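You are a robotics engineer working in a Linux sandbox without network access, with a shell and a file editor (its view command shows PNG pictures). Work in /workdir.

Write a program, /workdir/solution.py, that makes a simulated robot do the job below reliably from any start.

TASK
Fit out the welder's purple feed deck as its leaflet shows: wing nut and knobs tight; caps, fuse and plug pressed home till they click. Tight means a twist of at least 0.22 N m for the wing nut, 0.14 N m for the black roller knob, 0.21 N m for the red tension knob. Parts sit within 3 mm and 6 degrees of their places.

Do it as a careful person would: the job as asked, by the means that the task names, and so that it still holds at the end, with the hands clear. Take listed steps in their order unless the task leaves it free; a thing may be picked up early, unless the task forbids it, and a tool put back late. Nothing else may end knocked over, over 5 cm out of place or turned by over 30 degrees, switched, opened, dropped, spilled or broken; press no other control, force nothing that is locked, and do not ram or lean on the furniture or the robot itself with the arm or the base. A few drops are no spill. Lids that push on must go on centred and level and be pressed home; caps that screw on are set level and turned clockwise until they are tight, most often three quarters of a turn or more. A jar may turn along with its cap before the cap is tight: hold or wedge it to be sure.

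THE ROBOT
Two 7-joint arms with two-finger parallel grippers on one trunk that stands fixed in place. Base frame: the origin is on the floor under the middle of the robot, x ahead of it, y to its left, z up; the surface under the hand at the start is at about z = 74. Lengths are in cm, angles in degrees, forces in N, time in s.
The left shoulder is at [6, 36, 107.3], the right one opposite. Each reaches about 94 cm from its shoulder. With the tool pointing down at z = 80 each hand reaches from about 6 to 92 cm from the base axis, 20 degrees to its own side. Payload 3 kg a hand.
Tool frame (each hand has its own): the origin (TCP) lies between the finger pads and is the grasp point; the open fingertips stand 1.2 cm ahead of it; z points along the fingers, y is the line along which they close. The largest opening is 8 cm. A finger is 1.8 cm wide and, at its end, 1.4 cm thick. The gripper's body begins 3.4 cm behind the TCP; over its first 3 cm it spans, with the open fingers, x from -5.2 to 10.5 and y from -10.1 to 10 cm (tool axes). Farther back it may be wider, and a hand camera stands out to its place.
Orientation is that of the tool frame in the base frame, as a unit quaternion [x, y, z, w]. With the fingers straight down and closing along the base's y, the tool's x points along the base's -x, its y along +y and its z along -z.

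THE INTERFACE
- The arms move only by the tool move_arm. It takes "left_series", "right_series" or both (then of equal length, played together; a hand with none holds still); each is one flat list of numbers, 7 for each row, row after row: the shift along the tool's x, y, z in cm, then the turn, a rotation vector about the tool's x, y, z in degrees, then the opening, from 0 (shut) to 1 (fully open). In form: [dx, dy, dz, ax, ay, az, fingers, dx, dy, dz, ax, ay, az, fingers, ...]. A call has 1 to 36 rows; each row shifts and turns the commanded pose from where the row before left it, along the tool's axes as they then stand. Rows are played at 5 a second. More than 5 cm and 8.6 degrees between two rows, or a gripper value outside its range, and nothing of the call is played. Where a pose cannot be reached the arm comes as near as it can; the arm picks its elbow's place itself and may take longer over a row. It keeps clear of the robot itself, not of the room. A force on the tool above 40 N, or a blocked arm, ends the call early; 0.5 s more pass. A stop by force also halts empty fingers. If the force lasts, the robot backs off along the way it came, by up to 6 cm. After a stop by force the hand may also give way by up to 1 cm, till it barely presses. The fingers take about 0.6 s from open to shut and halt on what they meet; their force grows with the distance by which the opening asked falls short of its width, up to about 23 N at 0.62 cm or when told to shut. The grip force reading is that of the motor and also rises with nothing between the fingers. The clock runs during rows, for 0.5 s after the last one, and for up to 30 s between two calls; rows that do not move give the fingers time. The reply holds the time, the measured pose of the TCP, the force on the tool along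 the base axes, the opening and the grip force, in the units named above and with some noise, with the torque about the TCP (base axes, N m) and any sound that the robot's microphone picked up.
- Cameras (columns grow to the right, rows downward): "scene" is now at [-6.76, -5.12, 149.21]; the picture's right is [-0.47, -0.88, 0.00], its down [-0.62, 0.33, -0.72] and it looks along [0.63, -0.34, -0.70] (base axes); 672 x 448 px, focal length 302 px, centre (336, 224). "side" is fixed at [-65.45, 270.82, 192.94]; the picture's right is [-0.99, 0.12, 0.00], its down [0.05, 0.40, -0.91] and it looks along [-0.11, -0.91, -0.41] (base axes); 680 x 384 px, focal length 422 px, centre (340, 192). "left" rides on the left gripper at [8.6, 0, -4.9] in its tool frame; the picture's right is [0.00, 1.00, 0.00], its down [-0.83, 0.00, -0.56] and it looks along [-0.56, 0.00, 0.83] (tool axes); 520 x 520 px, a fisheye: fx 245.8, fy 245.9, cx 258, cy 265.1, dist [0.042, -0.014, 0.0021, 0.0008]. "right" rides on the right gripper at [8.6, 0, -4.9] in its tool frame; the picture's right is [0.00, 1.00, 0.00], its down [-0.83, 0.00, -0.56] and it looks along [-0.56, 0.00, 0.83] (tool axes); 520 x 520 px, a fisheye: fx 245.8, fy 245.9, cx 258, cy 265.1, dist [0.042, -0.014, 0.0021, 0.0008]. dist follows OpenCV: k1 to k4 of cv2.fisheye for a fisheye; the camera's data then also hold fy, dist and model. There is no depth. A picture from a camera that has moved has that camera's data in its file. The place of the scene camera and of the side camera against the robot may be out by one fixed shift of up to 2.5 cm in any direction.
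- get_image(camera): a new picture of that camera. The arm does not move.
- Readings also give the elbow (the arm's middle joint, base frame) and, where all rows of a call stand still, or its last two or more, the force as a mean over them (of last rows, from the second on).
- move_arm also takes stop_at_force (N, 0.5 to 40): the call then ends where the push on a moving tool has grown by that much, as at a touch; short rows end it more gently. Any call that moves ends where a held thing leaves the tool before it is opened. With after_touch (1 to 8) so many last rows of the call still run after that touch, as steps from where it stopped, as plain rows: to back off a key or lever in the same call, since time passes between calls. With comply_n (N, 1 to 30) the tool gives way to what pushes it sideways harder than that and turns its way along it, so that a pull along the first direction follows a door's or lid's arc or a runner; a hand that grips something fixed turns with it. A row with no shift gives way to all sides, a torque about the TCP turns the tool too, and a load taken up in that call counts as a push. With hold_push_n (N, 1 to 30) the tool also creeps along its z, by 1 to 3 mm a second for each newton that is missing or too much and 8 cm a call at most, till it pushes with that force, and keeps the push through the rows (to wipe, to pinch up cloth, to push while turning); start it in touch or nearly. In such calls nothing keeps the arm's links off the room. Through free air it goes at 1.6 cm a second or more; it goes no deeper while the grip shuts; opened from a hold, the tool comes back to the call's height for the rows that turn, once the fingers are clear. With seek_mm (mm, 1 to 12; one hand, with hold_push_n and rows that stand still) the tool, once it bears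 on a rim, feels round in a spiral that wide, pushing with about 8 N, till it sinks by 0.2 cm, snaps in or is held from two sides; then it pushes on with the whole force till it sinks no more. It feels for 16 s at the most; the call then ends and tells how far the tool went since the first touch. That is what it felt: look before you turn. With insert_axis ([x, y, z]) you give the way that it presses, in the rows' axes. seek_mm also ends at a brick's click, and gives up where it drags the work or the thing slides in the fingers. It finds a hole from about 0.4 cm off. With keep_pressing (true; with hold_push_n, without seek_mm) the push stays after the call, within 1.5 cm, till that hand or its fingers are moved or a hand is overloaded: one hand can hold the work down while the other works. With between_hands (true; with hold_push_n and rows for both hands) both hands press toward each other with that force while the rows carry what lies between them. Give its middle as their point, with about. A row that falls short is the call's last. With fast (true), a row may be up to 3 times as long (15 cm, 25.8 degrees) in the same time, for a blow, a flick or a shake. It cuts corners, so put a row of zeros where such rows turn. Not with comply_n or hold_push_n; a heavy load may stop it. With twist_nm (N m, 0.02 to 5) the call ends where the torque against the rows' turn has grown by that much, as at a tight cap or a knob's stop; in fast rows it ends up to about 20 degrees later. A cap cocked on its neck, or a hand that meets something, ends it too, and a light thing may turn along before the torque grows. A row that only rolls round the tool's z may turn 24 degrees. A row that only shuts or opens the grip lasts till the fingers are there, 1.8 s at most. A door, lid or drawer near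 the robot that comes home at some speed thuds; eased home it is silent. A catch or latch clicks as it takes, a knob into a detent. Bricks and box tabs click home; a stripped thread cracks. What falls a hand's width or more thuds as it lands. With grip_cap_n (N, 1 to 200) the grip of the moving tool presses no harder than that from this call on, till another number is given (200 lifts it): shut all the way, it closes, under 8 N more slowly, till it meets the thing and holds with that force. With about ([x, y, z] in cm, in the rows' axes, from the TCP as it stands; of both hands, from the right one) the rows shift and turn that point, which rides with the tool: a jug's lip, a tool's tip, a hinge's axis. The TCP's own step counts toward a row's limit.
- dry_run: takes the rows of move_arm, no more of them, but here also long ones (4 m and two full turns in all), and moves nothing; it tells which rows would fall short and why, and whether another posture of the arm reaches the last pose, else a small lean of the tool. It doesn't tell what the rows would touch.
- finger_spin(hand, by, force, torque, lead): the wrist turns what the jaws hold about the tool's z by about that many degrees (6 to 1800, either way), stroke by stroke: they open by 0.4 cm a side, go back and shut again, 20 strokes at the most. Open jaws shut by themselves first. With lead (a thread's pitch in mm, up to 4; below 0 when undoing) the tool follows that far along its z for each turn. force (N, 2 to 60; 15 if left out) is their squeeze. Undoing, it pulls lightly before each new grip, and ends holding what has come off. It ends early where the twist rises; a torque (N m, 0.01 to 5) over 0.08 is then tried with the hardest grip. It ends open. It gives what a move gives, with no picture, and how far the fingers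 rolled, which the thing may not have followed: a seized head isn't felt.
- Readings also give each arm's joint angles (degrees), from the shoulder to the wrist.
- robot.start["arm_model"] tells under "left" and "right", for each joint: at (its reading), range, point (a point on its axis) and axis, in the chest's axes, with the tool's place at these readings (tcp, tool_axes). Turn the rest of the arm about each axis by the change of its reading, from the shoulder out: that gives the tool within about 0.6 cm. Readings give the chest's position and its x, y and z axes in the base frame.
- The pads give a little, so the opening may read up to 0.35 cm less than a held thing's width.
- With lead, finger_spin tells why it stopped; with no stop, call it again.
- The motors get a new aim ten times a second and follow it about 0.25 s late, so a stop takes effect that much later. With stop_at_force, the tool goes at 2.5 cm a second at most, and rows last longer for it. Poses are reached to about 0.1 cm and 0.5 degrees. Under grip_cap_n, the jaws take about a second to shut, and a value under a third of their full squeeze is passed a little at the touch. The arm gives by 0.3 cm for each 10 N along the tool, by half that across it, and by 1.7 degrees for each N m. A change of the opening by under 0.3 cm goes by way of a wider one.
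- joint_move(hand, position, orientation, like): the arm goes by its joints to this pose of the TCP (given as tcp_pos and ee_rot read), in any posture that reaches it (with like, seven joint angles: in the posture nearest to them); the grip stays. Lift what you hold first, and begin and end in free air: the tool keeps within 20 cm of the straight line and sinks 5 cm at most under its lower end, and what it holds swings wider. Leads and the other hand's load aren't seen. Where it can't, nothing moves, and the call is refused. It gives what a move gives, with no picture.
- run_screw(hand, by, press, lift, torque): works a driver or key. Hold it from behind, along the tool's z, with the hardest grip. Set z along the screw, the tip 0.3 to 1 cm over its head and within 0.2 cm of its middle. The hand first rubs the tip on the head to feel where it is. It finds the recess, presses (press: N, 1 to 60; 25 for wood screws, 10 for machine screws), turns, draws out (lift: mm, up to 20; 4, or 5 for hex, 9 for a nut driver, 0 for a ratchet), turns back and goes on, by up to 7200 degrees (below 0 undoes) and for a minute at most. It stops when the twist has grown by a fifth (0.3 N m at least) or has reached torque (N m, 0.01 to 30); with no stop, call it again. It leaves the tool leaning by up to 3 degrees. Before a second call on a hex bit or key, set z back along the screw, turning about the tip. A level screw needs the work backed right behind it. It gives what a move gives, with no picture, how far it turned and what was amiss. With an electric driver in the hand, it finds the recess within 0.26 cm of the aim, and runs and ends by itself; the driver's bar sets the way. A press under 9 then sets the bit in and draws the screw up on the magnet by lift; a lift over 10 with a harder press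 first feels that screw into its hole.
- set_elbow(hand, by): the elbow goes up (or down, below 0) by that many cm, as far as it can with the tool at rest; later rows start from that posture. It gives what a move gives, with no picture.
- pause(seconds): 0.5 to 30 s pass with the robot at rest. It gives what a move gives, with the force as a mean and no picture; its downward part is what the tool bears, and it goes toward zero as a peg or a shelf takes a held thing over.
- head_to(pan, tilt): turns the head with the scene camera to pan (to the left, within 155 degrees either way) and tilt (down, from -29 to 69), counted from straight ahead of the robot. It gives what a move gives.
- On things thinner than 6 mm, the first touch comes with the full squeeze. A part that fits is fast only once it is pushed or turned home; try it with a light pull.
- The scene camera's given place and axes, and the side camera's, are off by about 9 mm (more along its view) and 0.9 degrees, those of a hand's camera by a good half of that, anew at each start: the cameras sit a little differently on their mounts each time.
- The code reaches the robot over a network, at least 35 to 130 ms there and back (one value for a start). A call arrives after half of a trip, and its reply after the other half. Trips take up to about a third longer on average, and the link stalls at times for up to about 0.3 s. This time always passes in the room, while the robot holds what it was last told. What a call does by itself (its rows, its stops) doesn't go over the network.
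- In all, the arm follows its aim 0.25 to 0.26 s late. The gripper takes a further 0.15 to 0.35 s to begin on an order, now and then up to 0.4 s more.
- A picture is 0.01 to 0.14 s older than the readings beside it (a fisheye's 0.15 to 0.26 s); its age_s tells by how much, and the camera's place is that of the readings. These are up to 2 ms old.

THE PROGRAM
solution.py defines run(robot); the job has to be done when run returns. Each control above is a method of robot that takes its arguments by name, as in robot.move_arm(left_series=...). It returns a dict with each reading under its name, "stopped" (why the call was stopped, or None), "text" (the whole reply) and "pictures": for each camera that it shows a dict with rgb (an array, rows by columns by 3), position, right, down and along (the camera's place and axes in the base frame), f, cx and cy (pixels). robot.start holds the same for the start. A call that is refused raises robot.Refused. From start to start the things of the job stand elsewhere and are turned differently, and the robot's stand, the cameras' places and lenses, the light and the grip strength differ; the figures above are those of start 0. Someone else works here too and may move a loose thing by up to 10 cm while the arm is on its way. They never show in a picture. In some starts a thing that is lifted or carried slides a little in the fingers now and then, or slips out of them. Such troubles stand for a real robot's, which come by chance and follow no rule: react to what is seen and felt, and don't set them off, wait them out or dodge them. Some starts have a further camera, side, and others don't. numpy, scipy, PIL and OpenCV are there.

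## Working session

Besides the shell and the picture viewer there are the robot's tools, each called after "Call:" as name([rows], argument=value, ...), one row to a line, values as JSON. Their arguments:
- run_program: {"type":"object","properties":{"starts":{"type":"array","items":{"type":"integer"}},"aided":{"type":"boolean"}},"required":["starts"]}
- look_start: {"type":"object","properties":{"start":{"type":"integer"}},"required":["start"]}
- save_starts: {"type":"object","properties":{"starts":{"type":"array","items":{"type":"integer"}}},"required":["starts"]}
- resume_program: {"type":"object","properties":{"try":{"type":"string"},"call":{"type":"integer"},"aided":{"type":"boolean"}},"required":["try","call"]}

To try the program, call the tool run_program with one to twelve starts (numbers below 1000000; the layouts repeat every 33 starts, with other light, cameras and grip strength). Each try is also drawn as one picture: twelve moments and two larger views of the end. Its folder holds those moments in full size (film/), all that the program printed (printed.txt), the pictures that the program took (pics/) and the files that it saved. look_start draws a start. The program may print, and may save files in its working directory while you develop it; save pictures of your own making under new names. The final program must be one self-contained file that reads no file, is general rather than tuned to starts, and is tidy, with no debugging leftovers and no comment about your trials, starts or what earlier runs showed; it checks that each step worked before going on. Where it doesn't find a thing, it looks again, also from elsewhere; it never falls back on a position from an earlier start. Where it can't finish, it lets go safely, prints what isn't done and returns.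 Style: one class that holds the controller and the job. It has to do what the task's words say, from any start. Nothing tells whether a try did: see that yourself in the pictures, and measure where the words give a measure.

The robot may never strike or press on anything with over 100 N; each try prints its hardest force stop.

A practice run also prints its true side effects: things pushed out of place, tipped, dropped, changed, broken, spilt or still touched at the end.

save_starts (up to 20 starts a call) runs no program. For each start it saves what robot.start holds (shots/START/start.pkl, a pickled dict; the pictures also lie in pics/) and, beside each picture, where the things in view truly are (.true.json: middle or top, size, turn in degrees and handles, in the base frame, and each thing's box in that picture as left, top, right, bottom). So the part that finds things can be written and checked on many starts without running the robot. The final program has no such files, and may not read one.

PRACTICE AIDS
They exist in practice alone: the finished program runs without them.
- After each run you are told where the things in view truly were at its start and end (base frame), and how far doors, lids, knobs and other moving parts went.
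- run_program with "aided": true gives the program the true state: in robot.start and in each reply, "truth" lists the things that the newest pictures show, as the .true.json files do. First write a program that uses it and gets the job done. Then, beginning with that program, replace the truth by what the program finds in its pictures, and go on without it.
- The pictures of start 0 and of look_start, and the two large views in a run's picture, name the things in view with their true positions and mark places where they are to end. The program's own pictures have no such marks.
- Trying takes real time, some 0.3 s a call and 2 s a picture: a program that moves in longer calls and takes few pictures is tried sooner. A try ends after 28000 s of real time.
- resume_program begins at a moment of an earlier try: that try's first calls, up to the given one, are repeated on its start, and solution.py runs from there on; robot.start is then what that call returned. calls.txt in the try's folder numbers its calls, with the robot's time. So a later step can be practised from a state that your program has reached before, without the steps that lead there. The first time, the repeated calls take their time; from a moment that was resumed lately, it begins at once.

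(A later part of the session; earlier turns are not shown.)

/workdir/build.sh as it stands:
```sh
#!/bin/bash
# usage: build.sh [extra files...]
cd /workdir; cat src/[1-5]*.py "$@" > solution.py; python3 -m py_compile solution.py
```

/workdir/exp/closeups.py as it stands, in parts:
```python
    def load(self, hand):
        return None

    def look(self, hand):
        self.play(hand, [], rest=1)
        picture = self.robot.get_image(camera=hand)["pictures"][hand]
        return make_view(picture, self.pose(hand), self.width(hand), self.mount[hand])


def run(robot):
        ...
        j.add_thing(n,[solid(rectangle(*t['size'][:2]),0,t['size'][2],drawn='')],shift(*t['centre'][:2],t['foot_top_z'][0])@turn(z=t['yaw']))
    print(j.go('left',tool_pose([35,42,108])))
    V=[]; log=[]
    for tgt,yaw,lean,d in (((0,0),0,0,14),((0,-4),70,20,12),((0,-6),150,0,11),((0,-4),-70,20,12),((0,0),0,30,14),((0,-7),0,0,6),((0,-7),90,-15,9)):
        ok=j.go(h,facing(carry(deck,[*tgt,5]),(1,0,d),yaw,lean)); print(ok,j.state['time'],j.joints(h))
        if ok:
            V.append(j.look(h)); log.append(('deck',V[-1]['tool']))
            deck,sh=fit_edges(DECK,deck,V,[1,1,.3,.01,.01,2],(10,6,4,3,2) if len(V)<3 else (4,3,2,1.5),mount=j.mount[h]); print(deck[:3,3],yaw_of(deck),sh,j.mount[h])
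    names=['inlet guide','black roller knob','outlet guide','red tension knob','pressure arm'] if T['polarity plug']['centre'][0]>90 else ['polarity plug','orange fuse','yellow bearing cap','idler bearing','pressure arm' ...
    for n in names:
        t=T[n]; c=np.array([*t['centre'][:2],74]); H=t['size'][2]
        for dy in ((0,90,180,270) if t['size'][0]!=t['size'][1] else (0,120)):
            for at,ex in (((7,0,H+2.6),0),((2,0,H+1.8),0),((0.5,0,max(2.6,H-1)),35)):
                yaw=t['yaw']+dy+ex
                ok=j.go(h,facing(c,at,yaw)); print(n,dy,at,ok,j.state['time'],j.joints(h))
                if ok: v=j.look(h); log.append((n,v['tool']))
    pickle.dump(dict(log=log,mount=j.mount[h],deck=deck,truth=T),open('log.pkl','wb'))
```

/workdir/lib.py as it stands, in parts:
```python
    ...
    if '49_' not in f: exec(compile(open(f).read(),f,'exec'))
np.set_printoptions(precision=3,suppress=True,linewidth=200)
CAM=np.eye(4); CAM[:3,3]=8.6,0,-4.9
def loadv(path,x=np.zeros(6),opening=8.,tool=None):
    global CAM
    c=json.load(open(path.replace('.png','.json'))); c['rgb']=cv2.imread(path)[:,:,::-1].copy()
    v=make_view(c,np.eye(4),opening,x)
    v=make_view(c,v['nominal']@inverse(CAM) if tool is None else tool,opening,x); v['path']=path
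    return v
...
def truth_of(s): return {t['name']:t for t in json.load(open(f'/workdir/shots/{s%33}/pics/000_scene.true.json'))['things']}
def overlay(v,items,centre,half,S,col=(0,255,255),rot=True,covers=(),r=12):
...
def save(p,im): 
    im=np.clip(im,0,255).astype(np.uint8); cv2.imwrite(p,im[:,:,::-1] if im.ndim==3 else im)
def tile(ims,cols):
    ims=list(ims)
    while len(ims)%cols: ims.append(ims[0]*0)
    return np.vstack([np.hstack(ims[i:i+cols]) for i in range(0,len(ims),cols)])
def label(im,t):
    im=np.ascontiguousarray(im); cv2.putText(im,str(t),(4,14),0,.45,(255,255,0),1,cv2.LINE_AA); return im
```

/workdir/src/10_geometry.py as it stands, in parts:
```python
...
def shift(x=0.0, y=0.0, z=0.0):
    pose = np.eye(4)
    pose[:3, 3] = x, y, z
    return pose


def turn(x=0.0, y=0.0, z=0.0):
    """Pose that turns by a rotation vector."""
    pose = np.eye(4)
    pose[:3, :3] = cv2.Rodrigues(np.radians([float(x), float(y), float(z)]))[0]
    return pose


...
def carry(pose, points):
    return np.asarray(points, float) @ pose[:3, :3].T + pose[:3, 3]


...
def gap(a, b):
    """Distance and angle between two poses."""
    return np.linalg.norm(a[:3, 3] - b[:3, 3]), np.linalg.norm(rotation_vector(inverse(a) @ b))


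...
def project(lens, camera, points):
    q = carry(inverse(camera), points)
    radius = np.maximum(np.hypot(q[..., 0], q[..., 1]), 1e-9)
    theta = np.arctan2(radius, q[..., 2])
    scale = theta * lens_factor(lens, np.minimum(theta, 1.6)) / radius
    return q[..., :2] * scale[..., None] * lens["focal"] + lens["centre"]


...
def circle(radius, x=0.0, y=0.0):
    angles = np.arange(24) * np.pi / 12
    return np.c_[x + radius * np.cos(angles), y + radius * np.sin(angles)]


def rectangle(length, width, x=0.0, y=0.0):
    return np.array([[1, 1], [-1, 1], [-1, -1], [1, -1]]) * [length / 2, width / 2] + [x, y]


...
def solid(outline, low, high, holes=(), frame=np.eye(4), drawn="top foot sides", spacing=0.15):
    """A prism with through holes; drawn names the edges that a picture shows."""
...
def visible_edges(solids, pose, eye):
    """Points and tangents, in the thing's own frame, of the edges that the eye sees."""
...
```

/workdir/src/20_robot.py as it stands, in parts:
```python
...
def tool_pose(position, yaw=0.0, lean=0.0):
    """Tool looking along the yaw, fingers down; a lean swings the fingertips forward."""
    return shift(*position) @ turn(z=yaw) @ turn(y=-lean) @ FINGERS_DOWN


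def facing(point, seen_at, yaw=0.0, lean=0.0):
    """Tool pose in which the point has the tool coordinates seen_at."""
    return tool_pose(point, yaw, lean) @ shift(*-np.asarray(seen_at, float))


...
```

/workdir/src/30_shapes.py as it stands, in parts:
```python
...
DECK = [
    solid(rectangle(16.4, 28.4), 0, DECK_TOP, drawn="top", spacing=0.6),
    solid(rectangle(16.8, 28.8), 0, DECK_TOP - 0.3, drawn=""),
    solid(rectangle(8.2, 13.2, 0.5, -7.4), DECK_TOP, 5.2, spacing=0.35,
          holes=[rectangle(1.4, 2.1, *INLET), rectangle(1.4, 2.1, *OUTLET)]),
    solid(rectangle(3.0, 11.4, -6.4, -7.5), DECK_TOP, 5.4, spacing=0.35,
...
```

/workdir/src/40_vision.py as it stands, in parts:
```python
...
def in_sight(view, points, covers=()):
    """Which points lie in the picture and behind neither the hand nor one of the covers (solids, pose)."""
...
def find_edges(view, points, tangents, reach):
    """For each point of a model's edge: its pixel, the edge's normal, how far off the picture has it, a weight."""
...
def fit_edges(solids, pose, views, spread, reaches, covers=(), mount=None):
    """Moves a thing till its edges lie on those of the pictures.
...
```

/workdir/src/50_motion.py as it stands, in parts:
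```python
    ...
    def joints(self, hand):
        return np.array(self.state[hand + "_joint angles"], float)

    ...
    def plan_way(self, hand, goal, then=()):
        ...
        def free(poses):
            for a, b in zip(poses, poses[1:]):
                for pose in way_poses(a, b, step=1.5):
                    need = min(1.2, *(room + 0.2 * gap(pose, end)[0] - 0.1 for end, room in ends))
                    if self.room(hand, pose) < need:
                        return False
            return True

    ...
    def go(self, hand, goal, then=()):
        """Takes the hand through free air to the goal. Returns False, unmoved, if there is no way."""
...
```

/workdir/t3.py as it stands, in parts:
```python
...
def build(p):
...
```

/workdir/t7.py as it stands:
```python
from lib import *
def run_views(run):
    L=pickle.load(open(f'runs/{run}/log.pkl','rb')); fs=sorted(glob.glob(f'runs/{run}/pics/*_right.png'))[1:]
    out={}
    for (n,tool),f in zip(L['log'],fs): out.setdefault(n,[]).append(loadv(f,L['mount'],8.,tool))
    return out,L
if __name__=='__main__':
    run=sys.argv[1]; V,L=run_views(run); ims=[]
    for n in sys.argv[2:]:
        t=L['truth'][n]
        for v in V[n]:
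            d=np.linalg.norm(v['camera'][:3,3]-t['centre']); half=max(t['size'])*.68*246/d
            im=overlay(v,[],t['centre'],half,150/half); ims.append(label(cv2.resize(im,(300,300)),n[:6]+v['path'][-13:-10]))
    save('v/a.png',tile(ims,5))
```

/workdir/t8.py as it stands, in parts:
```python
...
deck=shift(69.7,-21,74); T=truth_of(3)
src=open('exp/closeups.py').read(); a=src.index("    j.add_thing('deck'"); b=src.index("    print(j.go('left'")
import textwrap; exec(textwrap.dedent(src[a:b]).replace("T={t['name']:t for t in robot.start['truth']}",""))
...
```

```bash
cd /workdir && python3 - <<'EOF'
s=open('src/50_motion.py').read()
s=s.replace("need = min(1.2, *(room + 0.2 * gap(pose, end)[0] - 0.1 for end, room in ends))","need = min(1.2, *(room + 0.15 * np.hypot(*(pose - end)[:2, 3]) - 0.1 for end, room in ends))")
open('src/50_motion.py','w').write(s)
EOF
cat > shp.py <<'EOF'
from lib import *
from t7 import run_views
from scipy.spatial import cKDTree
def shapefit(views,build,par,free,reaches=(5,4,3,2,2,1.5,1.5)):
    par=dict(par)
    def B(p):
        g=type('o',(),p); return build(g),shift(g.X,g.Y,g.Z)@turn(z=g.yaw)@turn(y=p.get('tilt',0))
    for reach in reaches:
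        sol,pose=B(par); J=[];r=[];W=[]; alts=[]
        for k in free:
            q=dict(par); q[k]+=1e-5; alts.append(B(q))
        for v in views:
            eye=v['camera'][:3,3]; e=visible_edges(sol,pose,eye); e=e[in_sight(v,carry(pose,e[:,:3]))]
            if len(e)<3: continue
            P=carry(pose,e[:,:3]); uv,n,m,w=find_edges(v,P,e[:,3:]@pose[:3,:3].T,reach); cols=[]
            for s2,p2 in alts:
                P2=carry(p2,visible_edges(s2,p2,eye)[:,:3]); d,i=cKDTree(P2).query(P); P2=np.where((d<1e-3)[:,None],P2[i],P)
                cols.append(((project(v['lens'],v['camera'],P2)-uv)*n).sum(1)/1e-5)
            J.append(np.array(cols).T); r.append(m); W.append(w)
        J=np.vstack(J);r=np.concatenate(r);W=np.concatenate(W); d=np.zeros(J.shape[1])
        for _ in range(6):
            w=W/(1+((r-J@d)/(.25*reach))**2); H=J.T@(J*w[:,None])+np.eye(len(d))*5; d=np.linalg.solve(H,J.T@(w*r))
        for k,dd in zip(free,d): par[k]+=dd
    res=(r-J@d)[W>0]; print('n',len(res),'/',len(W),'res',np.percentile(abs(res),[50,75,90]),{k:round(float(par[k]),2) for k in free})
    return B(par)
def show(views,sol,pose,size,k=3):
    ims=[]
    for v in [views[i] for i in np.linspace(0,len(views)-1,k).astype(int)]:
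        c=carry(pose,[0,0,size[2]/2]); d=np.linalg.norm(v['camera'][:3,3]-c); half=max(size)*.7*246/d
        ims.append(cv2.resize(overlay(v,[(sol,pose)],c,half,125/half,r=9),(250,250)))
    return ims
EOF
cat > t9.py <<'EOF'
from shp import *
V0,L0=run_views('009_start0'); V3,L3=run_views('009_start3'); ims=[]
def do(V,L,n,build,fixed=(),**par):
    t=L['truth'][n]; p=dict(X=t['centre'][0],Y=t['centre'][1],Z=74.,yaw=t['yaw']); p.update(par); print(n,t['centre'],t['yaw'])
    sol,pose=shapefit(V[n],build,p,[k for k in p if k not in ('Z',)+fixed]); ims.extend(show(V[n],sol,pose,t['size']))
guide=lambda g:[solid(rectangle(g.l,g.w),0,g.h),solid(circle(g.r),-g.t,g.t,frame=shift(z=g.tz)@turn(y=90))]
do(V0,L0,'inlet guide',guide,l=2,w=1.3,h=3.3,r=.3,t=1.7,tz=2.7)
do(V0,L0,'outlet guide',guide,l=2,w=1.3,h=3.3,r=.3,t=1.7,tz=2.7)
do(V0,L0,'black roller knob',lambda g:[solid(circle(g.r),0,g.h,[circle(g.q)])],('yaw',),r=1.27,h=1.8,q=.35)
do(V3,L3,'idler bearing',lambda g:[solid(circle(g.r),0,g.h,[circle(g.q)]),solid(circle(g.a),g.h-.01,g.h+.001,[circle(g.b)],drawn='top')],('yaw',),r=1.2,h=.8,q=.45,a=1.,b=.65)
do(V3,L3,'yellow bearing cap',lambda g:[solid(circle(g.r),0,g.h1),solid(circle(g.q),g.h1,g.h,drawn='top')],('yaw',),r=.7,h=1.3,q=.6,h1=1.2)
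do(V3,L3,'polarity plug',lambda g:[solid(rectangle(g.l,g.w),g.z0,g.h)]+[solid(circle(g.r,k*g.p),0,g.z0,drawn='foot sides') for k in(-1,1)],l=3.2,w=1.4,h=3.6,z0=1.2,r=.18,p=.95)
arm=lambda g:[solid(rectangle(g.l,g.w,0,g.y),0,g.h,[circle(g.r1,g.x1,g.y),circle(g.r2,g.x2,g.y)],spacing=.25),solid(rectangle(g.tl,g.tw,0,g.ty),0,g.th),solid(circle(g.pr,0,g.py),g.th,g.ph,drawn='top sides')]
for V,L in((V0,L0),(V3,L3)): do(V,L,'pressure arm',arm,l=12.2,w=2,y=.55,h=.8,r1=.55,x1=-5,r2=.45,x2=5,tl=2,tw=1.2,ty=-.95,th=.8,pr=.4,py=-.75,ph=2.7)
save('v/a.png',tile(ims,6))
EOF
python3 t9.py
```

```text
inlet guide [48.0, -25.6, 75.6] 41.0
n 1296 / 1446 res [0.341 0.638 0.971] {'X': 47.96, 'Y': -25.66, 'yaw': 41.22, 'l': 1.99, 'w': 1.3, 'h': 3.3, 'r': 0.3, 't': 1.67, 'tz': 2.68}
outlet guide [48.2, -55.0, 75.6] -150.0
n 1031 / 1173 res [0.412 0.718 1.244] {'X': 48.21, 'Y': -55.02, 'yaw': -149.63, 'l': 1.99, 'w': 1.3, 'h': 3.28, 'r': 0.3, 't': 1.65, 'tz': 2.67}
black roller knob [50.9, -49.0, 74.9] -81.0
n 444 / 553 res [0.481 0.932 1.282] {'X': 50.9, 'Y': -49.02, 'r': 1.26, 'h': 1.8, 'q': 0.31}
idler bearing [49.8, -30.5, 74.4] 52.0
n 927 / 989 res [0.416 0.684 0.962] {'X': 49.74, 'Y': -30.53, 'r': 1.2, 'h': 0.78, 'q': 0.43, 'a': 0.99, 'b': 0.64}
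yellow bearing cap [50.0, -39.4, 74.6] 97.0
n 420 / 430 res [0.267 0.516 1.072] {'X': 49.98, 'Y': -39.44, 'r': 0.7, 'h': 1.19, 'q': 0.7, 'h1': 1.2}
polarity plug [49.7, -49.9, 75.8] -170.0
n 328 / 382 res [0.325 0.672 1.207] {'X': 49.71, 'Y': -49.95, 'yaw': -170.34, 'l': 3.15, 'w': 1.31, 'h': 3.52, 'z0': 1.29, 'r': 0.17, 'p': 0.95}
pressure arm [68.2, -55.5, 75.3] -91.0
n 1961 / 2084 res [0.29  0.516 0.896] {'X': 68.22, 'Y': -55.51, 'yaw': -91.42, 'l': 12.17, 'w': 1.99, 'y': 0.53, 'h': 1.04, 'r1': 0.53, 'x1': -5.01, 'r2': 0.44, 'x2': 4.99, 'tl': 2.38, 'tw': 1.15, 'ty': -0.99, 'th': 1.01, 'pr': 0.4, 'py': -0.68, 'ph': 2.65}
pressure arm [66.9, -43.1, 75.3] -171.0
n 1901 / 1953 res [0.254 0.481 0.743] {'X': 66.93, 'Y': -43.13, 'yaw': -171.25, 'l': 12.18, 'w': 1.99, 'y': 0.54, 'h': 0.99, 'r1': 0.53, 'x1': -5.01, 'r2': 0.44, 'x2': 5.01, 'tl': 2.35, 'tw': 1.12, 'ty': -1.0, 'th': 0.95, 'pr': 0.4, 'py': -0.66, 'ph': 2.6}
```

View /workdir/v/a.png

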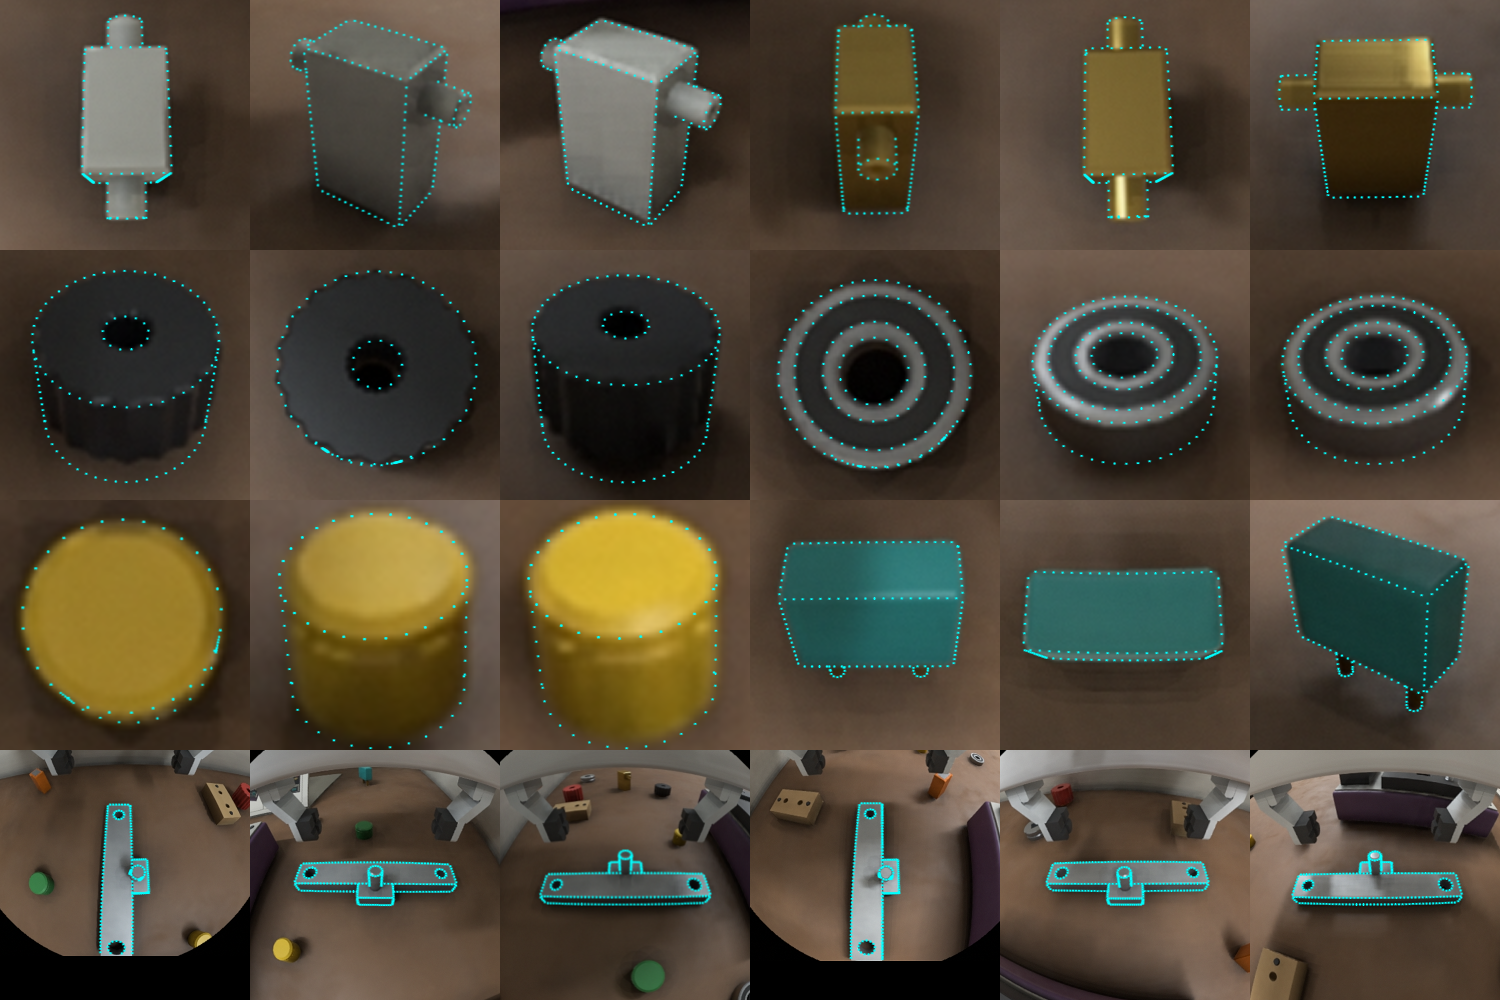

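```bash
cd /workdir && cat > t10.py <<'EOF'
from shp import *
x=pickle.load(open('deck.pkl','rb'))[1]; T=truth_of(1)
A=[loadv(f,x) for f in sorted(glob.glob('runs/006_start1/pics/*_right.png'))]
def near(n,d=14): 
    c=np.array([T[n]['centre']]); return [v for v in A if np.linalg.norm(v['camera'][:3,3]-c)<d and in_sight(v,c)[0]]
if __name__=='__main__':
    ims=[]
    for n,d in (('spool collar',14),('drive roller',14),('wing nut',14),('green pivot cap',14),('brake washer',18),('blue wire spool',24)):
        V=near(n,d); print(n,len(V),[v['path'][-13:-10] for v in V]); t=T[n]
        ims+=show(V,[],shift(*t['centre'][:2],t['foot_top_z'][0]),[max(t['size']),0,t['foot_top_z'][1]-t['foot_top_z'][0]],5) if False else [cv2.resize(overlay(v,[],t['centre'],h,125/h),(250,250)) for v in [V[i] for i in np.linspace(0,len(V)-1,6).astype(int)] for h in [max(t['size'])*.8*246/np.linalg.norm(v['camera'][:3,3]-t['centre'])]]
    save('v/a.png',tile(ims,6))
EOF
python3 t10.py
```

```text
spool collar 3 ['063', '065', '068']
drive roller 3 ['073', '075', '078']
wing nut 3 ['083', '085', '087']
green pivot cap 3 ['092', '095', '097']
brake washer 0 []Traceback (most recent call last):
  File "/workdir/t10.py", line 10, in <module>
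    ims+=show(V,[],shift(*t['centre'][:2],t['foot_top_z'][0]),[max(t['size']),0,t['foot_top_z'][1]-t['foot_top_z'][0]],5) if False else [cv2.resize(overlay(v,[],t['centre'],h,125/h),(250,250)) for v in [V[i] for i in np.linspace(0,len(V)-1,6).astype(int)] for h in [max(t['size'])*.8*246/np.linalg.norm(v['camera'][:3,3]-t['centre'])]]
                                                                                                                                                                                                           ~^^^
IndexError: list index out of range
```

View /workdir/v/a.png

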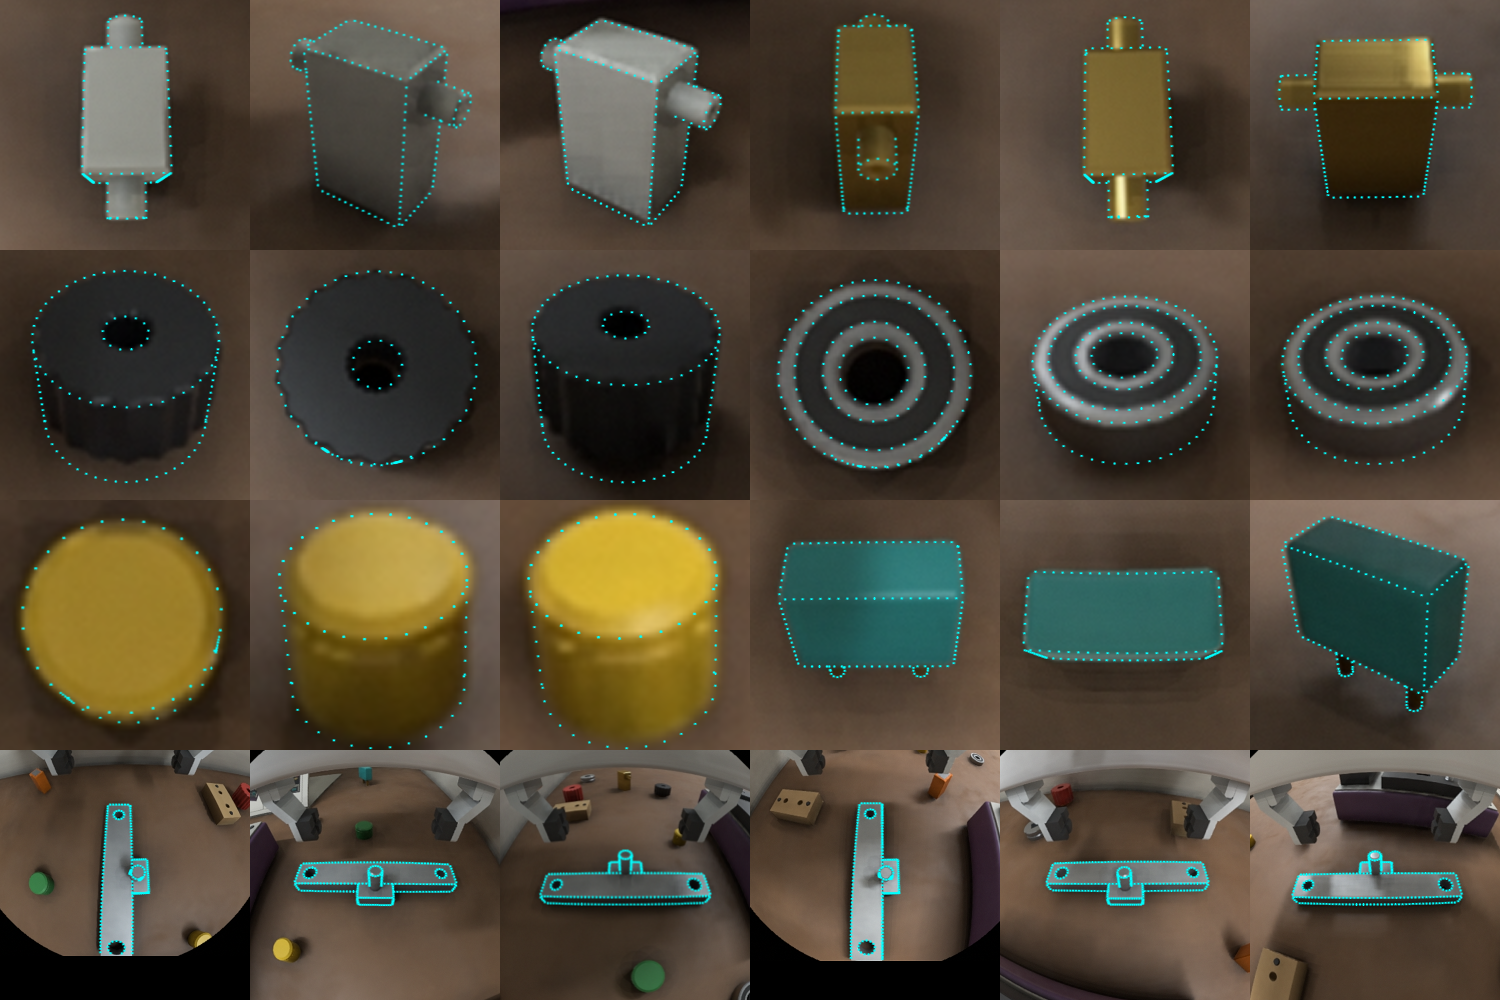

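```bash
cd /workdir && python3 - <<'EOF'
s=open('exp/closeups.py').read()
a=s.index("    names=['inlet"); b=s.index("    for n in names")
s=s[:a]+"    names=['polarity plug','wing nut'] if deck[0,3]>72 and T['wing nut']['centre'][0]<62 else ['red tension knob','orange fuse','drive roller','green pivot cap']\n"+s[b:]
s=s.replace("    np.set_print","    out=open('log.txt','w'); print=lambda *a: (out.write(' '.join(map(str,a))+'\\n'),out.flush())\n    np.set_print")
s=s.replace("    pickle.dump(","""    j.go(h,tool_pose([35,-36,112])); h='left'; V=[]
    for tgt,yaw,lean,d in (((0,6),-45,25,14),((0,6),-90,35,14),((0,6),0,20,14),((0,8),-120,20,9),((0,8),-60,45,9)):
        ok=j.go(h,facing(carry(deck,[*tgt,5]),(1,0,d),yaw,lean)); print(ok,j.state['time'],j.joints(h))
        if ok:
            V.append(j.look(h)); llog.append(('deck',V[-1]['tool']))
            _,sh=fit_edges(DECK,deck,V,[.01]*6,(14,10,6,4,3,2) if len(V)<3 else (4,3,2,1.5),mount=j.mount[h]); print(sh,j.mount[h])
    for tgt,yaw,lean,d in (((-6,25.5,1),0,0,12),((-6,25.5,1),0,40,8),((-4,25.5,3),-45,30,10),((-4,25.5,3),45,30,10),((-2,25.5,3),-90,40,10),((-2,25.5,3),-90,0,13),((0,25.5,3),170,0,13),((-5,25.5,2),0,65,8),((-5,25.5,2),-90,65,10)):
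        ok=j.go(h,facing(carry(deck,tgt),(2,0,d),yaw,lean)); print(ok,j.state['time'],j.joints(h))
        if ok: llog.append(('cradle',j.look(h)['tool']))
    pickle.dump(dict(log=llog,mount=j.mount[h],deck=deck,truth=T),open('logl.pkl','wb')); h='right'
    pickle.dump(""").replace("log=[]","log=[]; llog=[]",1)
open('exp/closeups.py','w').write(s)
EOF
python3 -c "
from lib import *
for s in (2,7): print(s,{n:t['centre'][:2] for n,t in truth_of(s).items() if n[:4] in('wing','blue','pola','red ','oran')})"; ./build.sh exp/closeups.py
```

```text
2 {'blue wire spool': [74.3, 4.5], 'wing nut': [53.2, -19.0], 'red tension knob': [78.1, -42.3], 'orange fuse': [82.9, -48.9], 'polarity plug': [61.4, -18.5]}
7 {'blue wire spool': [59.3, 4.5], 'wing nut': [78.5, 4.5], 'red tension knob': [54.1, -44.9], 'orange fuse': [46.4, -38.3], 'polarity plug': [78.3, -51.1]}
```

Call:
run_program(starts=[2,7], aided=true)

```text
start 2: the program crashed; ended at 190 s after 125 calls; force stops 1, the hardest at 43 N; side effects: none; picture: runs/010_start2/film.png
truly, at the start (base frame, cm): brake washer middle [68.2, 8.5, 75.5], turned -90.0 degrees; blue wire spool middle [74.3, 4.5, 79.5], turned -90.0 degrees; spool washer middle [67.9, 2.3, 75.5], turned -86.0 degrees; spool collar middle [89.2, -14.0, 74.7], turned 138.0 degrees; drive roller middle [88.8, -40.0, 74.6], turned 89.0 degrees; inlet guide middle [76.2, -38.2, 75.6], turned 178.0 degrees; outlet guide middle [72.7, -50.9, 75.6], turned 34.0 degrees; pressure arm middle [62.0, -51.0, 75.3], turned 109.0 degrees; idler bearing middle [84.6, -44.5, 74.4], turned 176.0 degrees; wing nut middle [53.2, -19.0, 75.2], turned -101.0 degrees; black roller knob middle [89.9, -29.1, 74.9], turned -57.0 degrees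; yellow bearing cap middle [53.7, -27.2, 74.6], turned -174.0 degrees; green pivot cap middle [69.5, -44.5, 74.6], turned 120.0 degrees; red tension knob middle [78.1, -42.3, 75.3], turned -115.0 degrees; orange fuse middle [82.9, -48.9, 75.3], turned -79.0 degrees; polarity plug middle [61.4, -18.5, 75.8], turned -121.0 degrees
truly, at the end (base frame, cm): brake washer middle [68.2, 8.5, 75.5], turned -90.0 degrees; blue wire spool middle [74.3, 4.5, 79.5], turned -90.0 degrees; spool washer middle [67.9, 2.3, 75.5], turned -86.0 degrees; spool collar middle [89.2, -14.0, 74.7], turned 138.0 degrees; drive roller middle [88.8, -40.0, 74.6], turned 89.0 degrees; inlet guide middle [76.2, -38.2, 75.6], turned 178.0 degrees; outlet guide middle [72.7, -50.9, 75.6], turned 34.0 degrees; pressure arm middle [62.0, -51.0, 75.3], turned 109.0 degrees; idler bearing middle [84.6, -44.5, 74.4], turned 176.0 degrees; wing nut middle [53.2, -19.0, 75.2], turned -101.0 degrees; black roller knob middle [89.9, -29.1, 74.9], turned -57.0 degrees; yellow bearing cap middle [53.7, -27.2, 74.6], turned -174.0 degrees; green pivot cap middle [69.5, -44.5, 74.6], turned 120.0 degrees; red tension knob middle [78.1, -42.3, 75.3], turned -115.0 degrees; orange fuse middle [82.9, -48.9, 75.3], turned -79.0 degrees; polarity plug middle [61.4, -18.5, 75.8], turned -121.0 degrees
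Traceback (most recent call last):
  File "solution.py", line 799, in run
    ok=j.go(h,facing(carry(deck,tgt),(2,0,d),yaw,lean)); print(ok,j.state['time'],j.joints(h))
  File "solution.py", line 748, in go
    raise Trouble(f"the {hand} arm was stopped on its way ({stopped})")
<run_path>.Trouble: the left arm was stopped on its way (stopped in row 27 (left hand): the force on the tool passed its limit at 43 N (the readings are from after the stop); the commanded pose is now the measured one)

start 7: the program crashed; ended at 206 s after 132 calls; force stops 1, the hardest at 40 N; side effects: fj pin2 is still touched; picture: runs/010_start7/film.png
truly, at the start (base frame, cm): brake washer middle [52.8, 8.1, 75.5], turned -89.0 degrees; blue wire spool middle [59.3, 4.5, 79.5], turned -90.0 degrees; spool washer middle [53.3, 2.2, 75.5], turned -90.0 degrees; spool collar middle [75.2, -28.4, 74.7], turned 46.0 degrees; drive roller middle [42.5, -17.5, 74.6], turned 156.0 degrees; inlet guide middle [75.6, -45.6, 75.6], turned -86.0 degrees; outlet guide middle [83.0, -56.7, 75.6], turned -113.0 degrees; pressure arm middle [38.9, -26.7, 75.3], turned 3.0 degrees; idler bearing middle [73.5, -35.9, 74.4], turned -45.0 degrees; wing nut middle [78.5, 4.5, 75.2], turned 54.0 degrees; black roller knob middle [41.0, -43.2, 74.9], turned -140.0 degrees; yellow bearing cap middle [65.0, -58.1, 74.6], turned 12.0 degrees; green pivot cap middle [47.0, -53.4, 74.6], turned -77.0 degrees; red tension knob middle [54.1, -44.9, 75.3], turned -102.0 degrees; orange fuse middle [46.4, -38.3, 75.3], turned 123.0 degrees; polarity plug middle [78.3, -51.1, 75.8], turned -177.0 degrees
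truly, at the end (base frame, cm): brake washer middle [52.8, 8.1, 75.5], turned -89.0 degrees; blue wire spool middle [59.3, 4.5, 79.5], turned -90.0 degrees; spool washer middle [53.3, 2.2, 75.5], turned -90.0 degrees; spool collar middle [75.2, -28.4, 74.7], turned 46.0 degrees; drive roller middle [42.5, -17.5, 74.6], turned 156.0 degrees; inlet guide middle [75.6, -45.6, 75.6], turned -86.0 degrees; outlet guide middle [83.0, -56.7, 75.6], turned -113.0 degrees; pressure arm middle [38.9, -26.7, 75.3], turned 3.0 degrees; idler bearing middle [73.5, -35.9, 74.4], turned -45.0 degrees; wing nut middle [78.5, 4.5, 75.2], turned 54.0 degrees; black roller knob middle [41.0, -43.2, 74.9], turned -140.0 degrees; green pivot cap middle [47.0, -53.4, 74.6], turned -77.0 degrees; red tension knob middle [54.1, -44.9, 75.3], turned -102.0 degrees; orange fuse middle [46.4, -38.3, 75.3], turned 123.0 degrees; polarity plug middle [78.3, -51.1, 75.8], turned -177.0 degrees; stop pin middle [52.6, 20.7, 76.8], turned -89.0 degrees
Traceback (most recent call last):
  File "solution.py", line 799, in run
    ok=j.go(h,facing(carry(deck,tgt),(2,0,d),yaw,lean)); print(ok,j.state['time'],j.joints(h))
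  File "solution.py", line 748, in go
    raise Trouble(f"the {hand} arm was stopped on its way ({stopped})")
<run_path>.Trouble: the left arm was stopped on its way (stopped in row 26 (left hand): the force on the tool passed its limit at 40 N (the readings are from after the stop); the commanded pose is now the measured one)
```

```bash
cd /workdir && grep -vE "True|False" runs/010_start2/log.txt | tail -7; grep -vE "True|False" runs/010_start7/log.txt | tail -7; tail -14 runs/010_start7/log.txt | grep -E "True|False" | cut -c1-60; python3 -c "
from lib import *
fs=sorted(glob.glob('runs/010_start7/pics/*_left.png'))[-8:]; print(fs)
save('v/a.png',tile([label(cv2.imread(f)[::-1,::-1,::-1][100:],f[-12:]) for f in fs[-6:]],3))"
```

```text
[ 74.67 -21.    73.99] -0.006510302141686974 0.8241003787878788 [-0.37  0.03 -0.71  0.55  0.48 -0.25]
[ 74.67 -21.01  73.97] 0.03449758737659891 0.8303929430633521 [-0.35  0.01 -0.69  0.53  0.44 -0.32]
[ 74.67 -21.    73.97] 0.028273430479235945 0.824690064606251 [-0.35  0.01 -0.68  0.56  0.43 -0.32]
0.7684331797235023 [ 0.73  0.01 -0.2  -0.58  0.5   0.1 ]
0.706700379266751 [ 0.7   0.01 -0.2  -0.63  0.58  0.2 ]
0.6509357200976403 [ 0.78 -0.18 -0.26 -0.95  0.48  0.2 ]
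0.6566060979365568 [ 0.76 -0.16 -0.27 -0.92  0.54  0.22]
[ 59.63 -20.98  74.  ] 0.15941453226262753 0.8428173497811381 [-0.31  0.01 -0.17  0.09 -0.09  0.09]
[ 59.63 -20.98  74.  ] 0.18098330325827985 0.8374631779587594 [-0.3   0.02 -0.17  0.13 -0.09  0.06]
0.8448275862068966 [-0.05 -0.22  1.64 -0.05  0.84  0.51]
0.8378209142141515 [-0.05 -0.21  1.65 -0.03  0.84  0.52]
0.8118892508143323 [ 0.02 -0.31  1.6  -0.22  0.78  0.54]
0.7883189122373301 [ 0.04 -0.26  1.63 -0.1   0.73  0.53]
0.7916562578066451 [ 0.03 -0.23  1.63 -0.04  0.76  0.54]
True 153.6 [ 70.9  35.  -26.3 100.   -1.2  34.9  51.5]
True 159.6 [ 22.2  44.1  18.8  86.4   9.   49.6 -89.9]
True 165.5 [ -2.8  49.3  52.4 119.1  37.9 -20.3 -77.2]
True 171.6 [ 48.6  24.1 -16.2 119.4  10.7  37.6  25. ]
True 175.0 [ 98.8  45.4 -55.7 143.6  -7.3 -16.2  67.9]
True 179.7 [  9.8  22.4   9.6 135.1 -65.3 -10.4  40. ]
True 188.8 [ 81.4  31.1 -41.2 121.4 -17.3  35.7 103.8]
False 189.6 [ 81.4  31.1 -41.2 121.4 -17.3  35.7 103.7]
True 195.1 [ 31.4  24.    1.6 112.5  -1.   43.9 -56.3]
True 199.6 [  15.1   23.1   16.6  115.3   -9.7   43.1 -152.1
False 200.3 [  15.2   23.1   16.6  115.3   -9.7   43.1 -152.
['runs/010_start7/pics/130_left.png', 'runs/010_start7/pics/134_left.png', 'runs/010_start7/pics/137_left.png', 'runs/010_start7/pics/141_left.png', 'runs/010_start7/pics/144_left.png', 'runs/010_start7/pics/150_left.png', 'runs/010_start7/pics/153_left.png', 'runs/010_start7/pics/157_left.png']
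```

View /workdir/v/a.png

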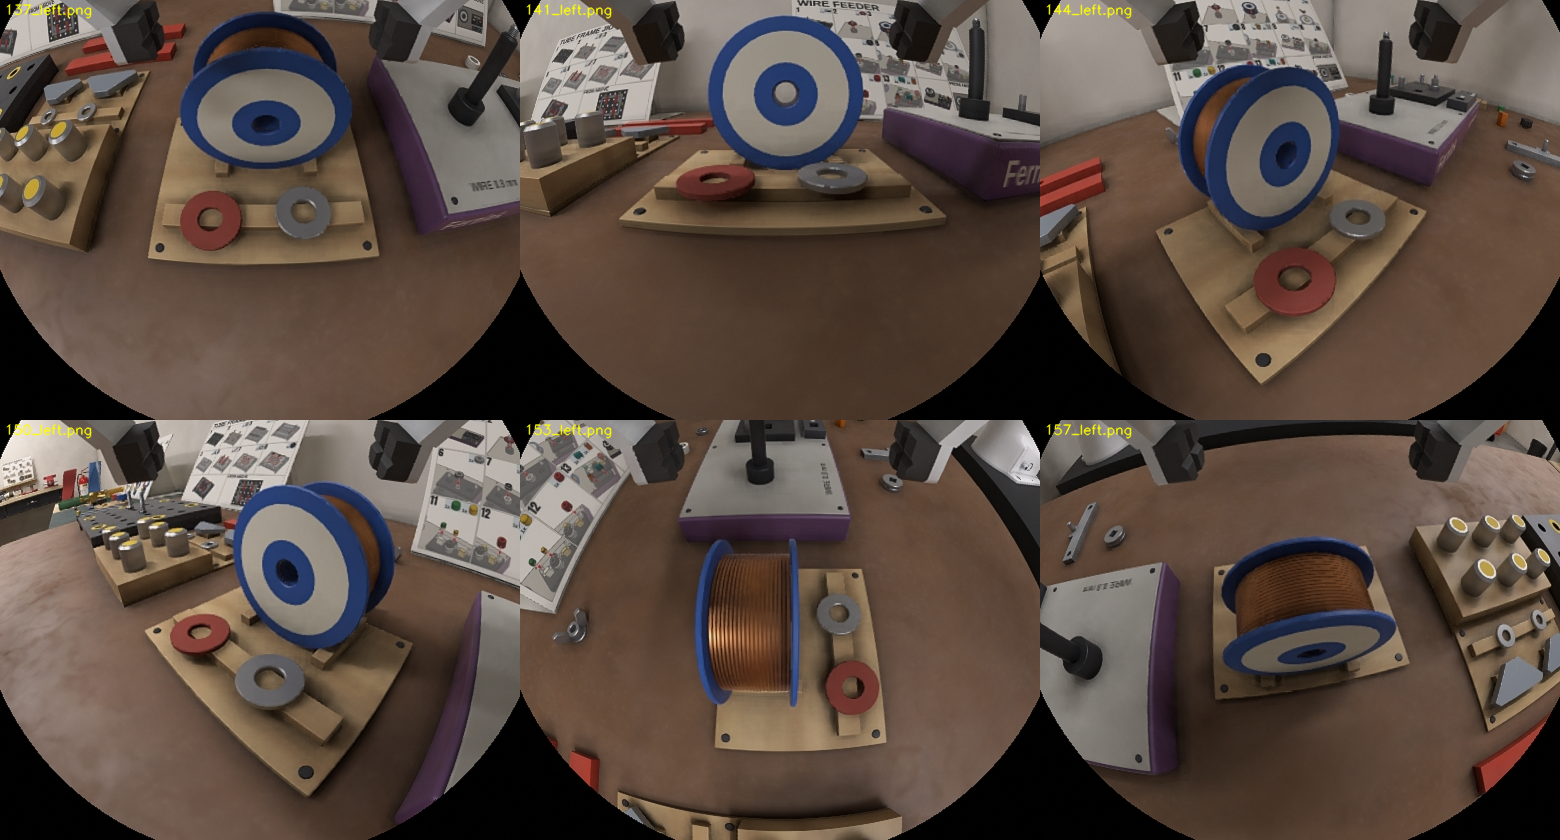

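```bash
cd /workdir && cat > t10.py <<'EOF'
from shp import *
def pool(run,hand,x): return [loadv(f,np.array(x)) for f in sorted(glob.glob(f'runs/{run}/pics/*_{hand}.png'))[1:]]
P={1:pool('006_start1','right',pickle.load(open('deck.pkl','rb'))[1]),2:pool('010_start2','right',[-0.35,0.01,-0.68,0.56,0.43,-0.32]),7:pool('010_start7','right',[-0.3,0.02,-0.17,0.13,-0.09,0.06]),
   107:pool('010_start7','left',[0.03,-0.23,1.63,-0.04,0.76,0.54])}
def near(k,n,d=12.5): 
    c=np.array([truth_of(k%100)[n]['centre']]); return [v for v in P[k] if np.linalg.norm(v['camera'][:3,3]-c)<d and in_sight(v,c)[0]]
if __name__=='__main__':
    ims=[]
    for k,n in ((1,'spool collar'),(7,'drive roller'),(2,'wing nut'),(1,'green pivot cap'),(7,'orange fuse'),(7,'red tension knob')):
        V=near(k,n); print(n,len(V)); t=truth_of(k)[n]; m=6 if n in('wing nut',) else 3 if n[0] in 'sg' else 4
        ims+=[cv2.resize(overlay(v,[],t['centre'],h,125/h),(250,250)) for v in [V[i] for i in np.linspace(0,len(V)-1,m).astype(int)] for h in [max(t['size'])*.8*246/np.linalg.norm(v['camera'][:3,3]-t['centre'])]]
    save('v/a.png',tile(ims,6))
EOF
rm v/a.png; python3 t10.py
```

```text
spool collar 3
drive roller 5
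wing nut 16
green pivot cap 3
orange fuse 13
red tension knob 9
```

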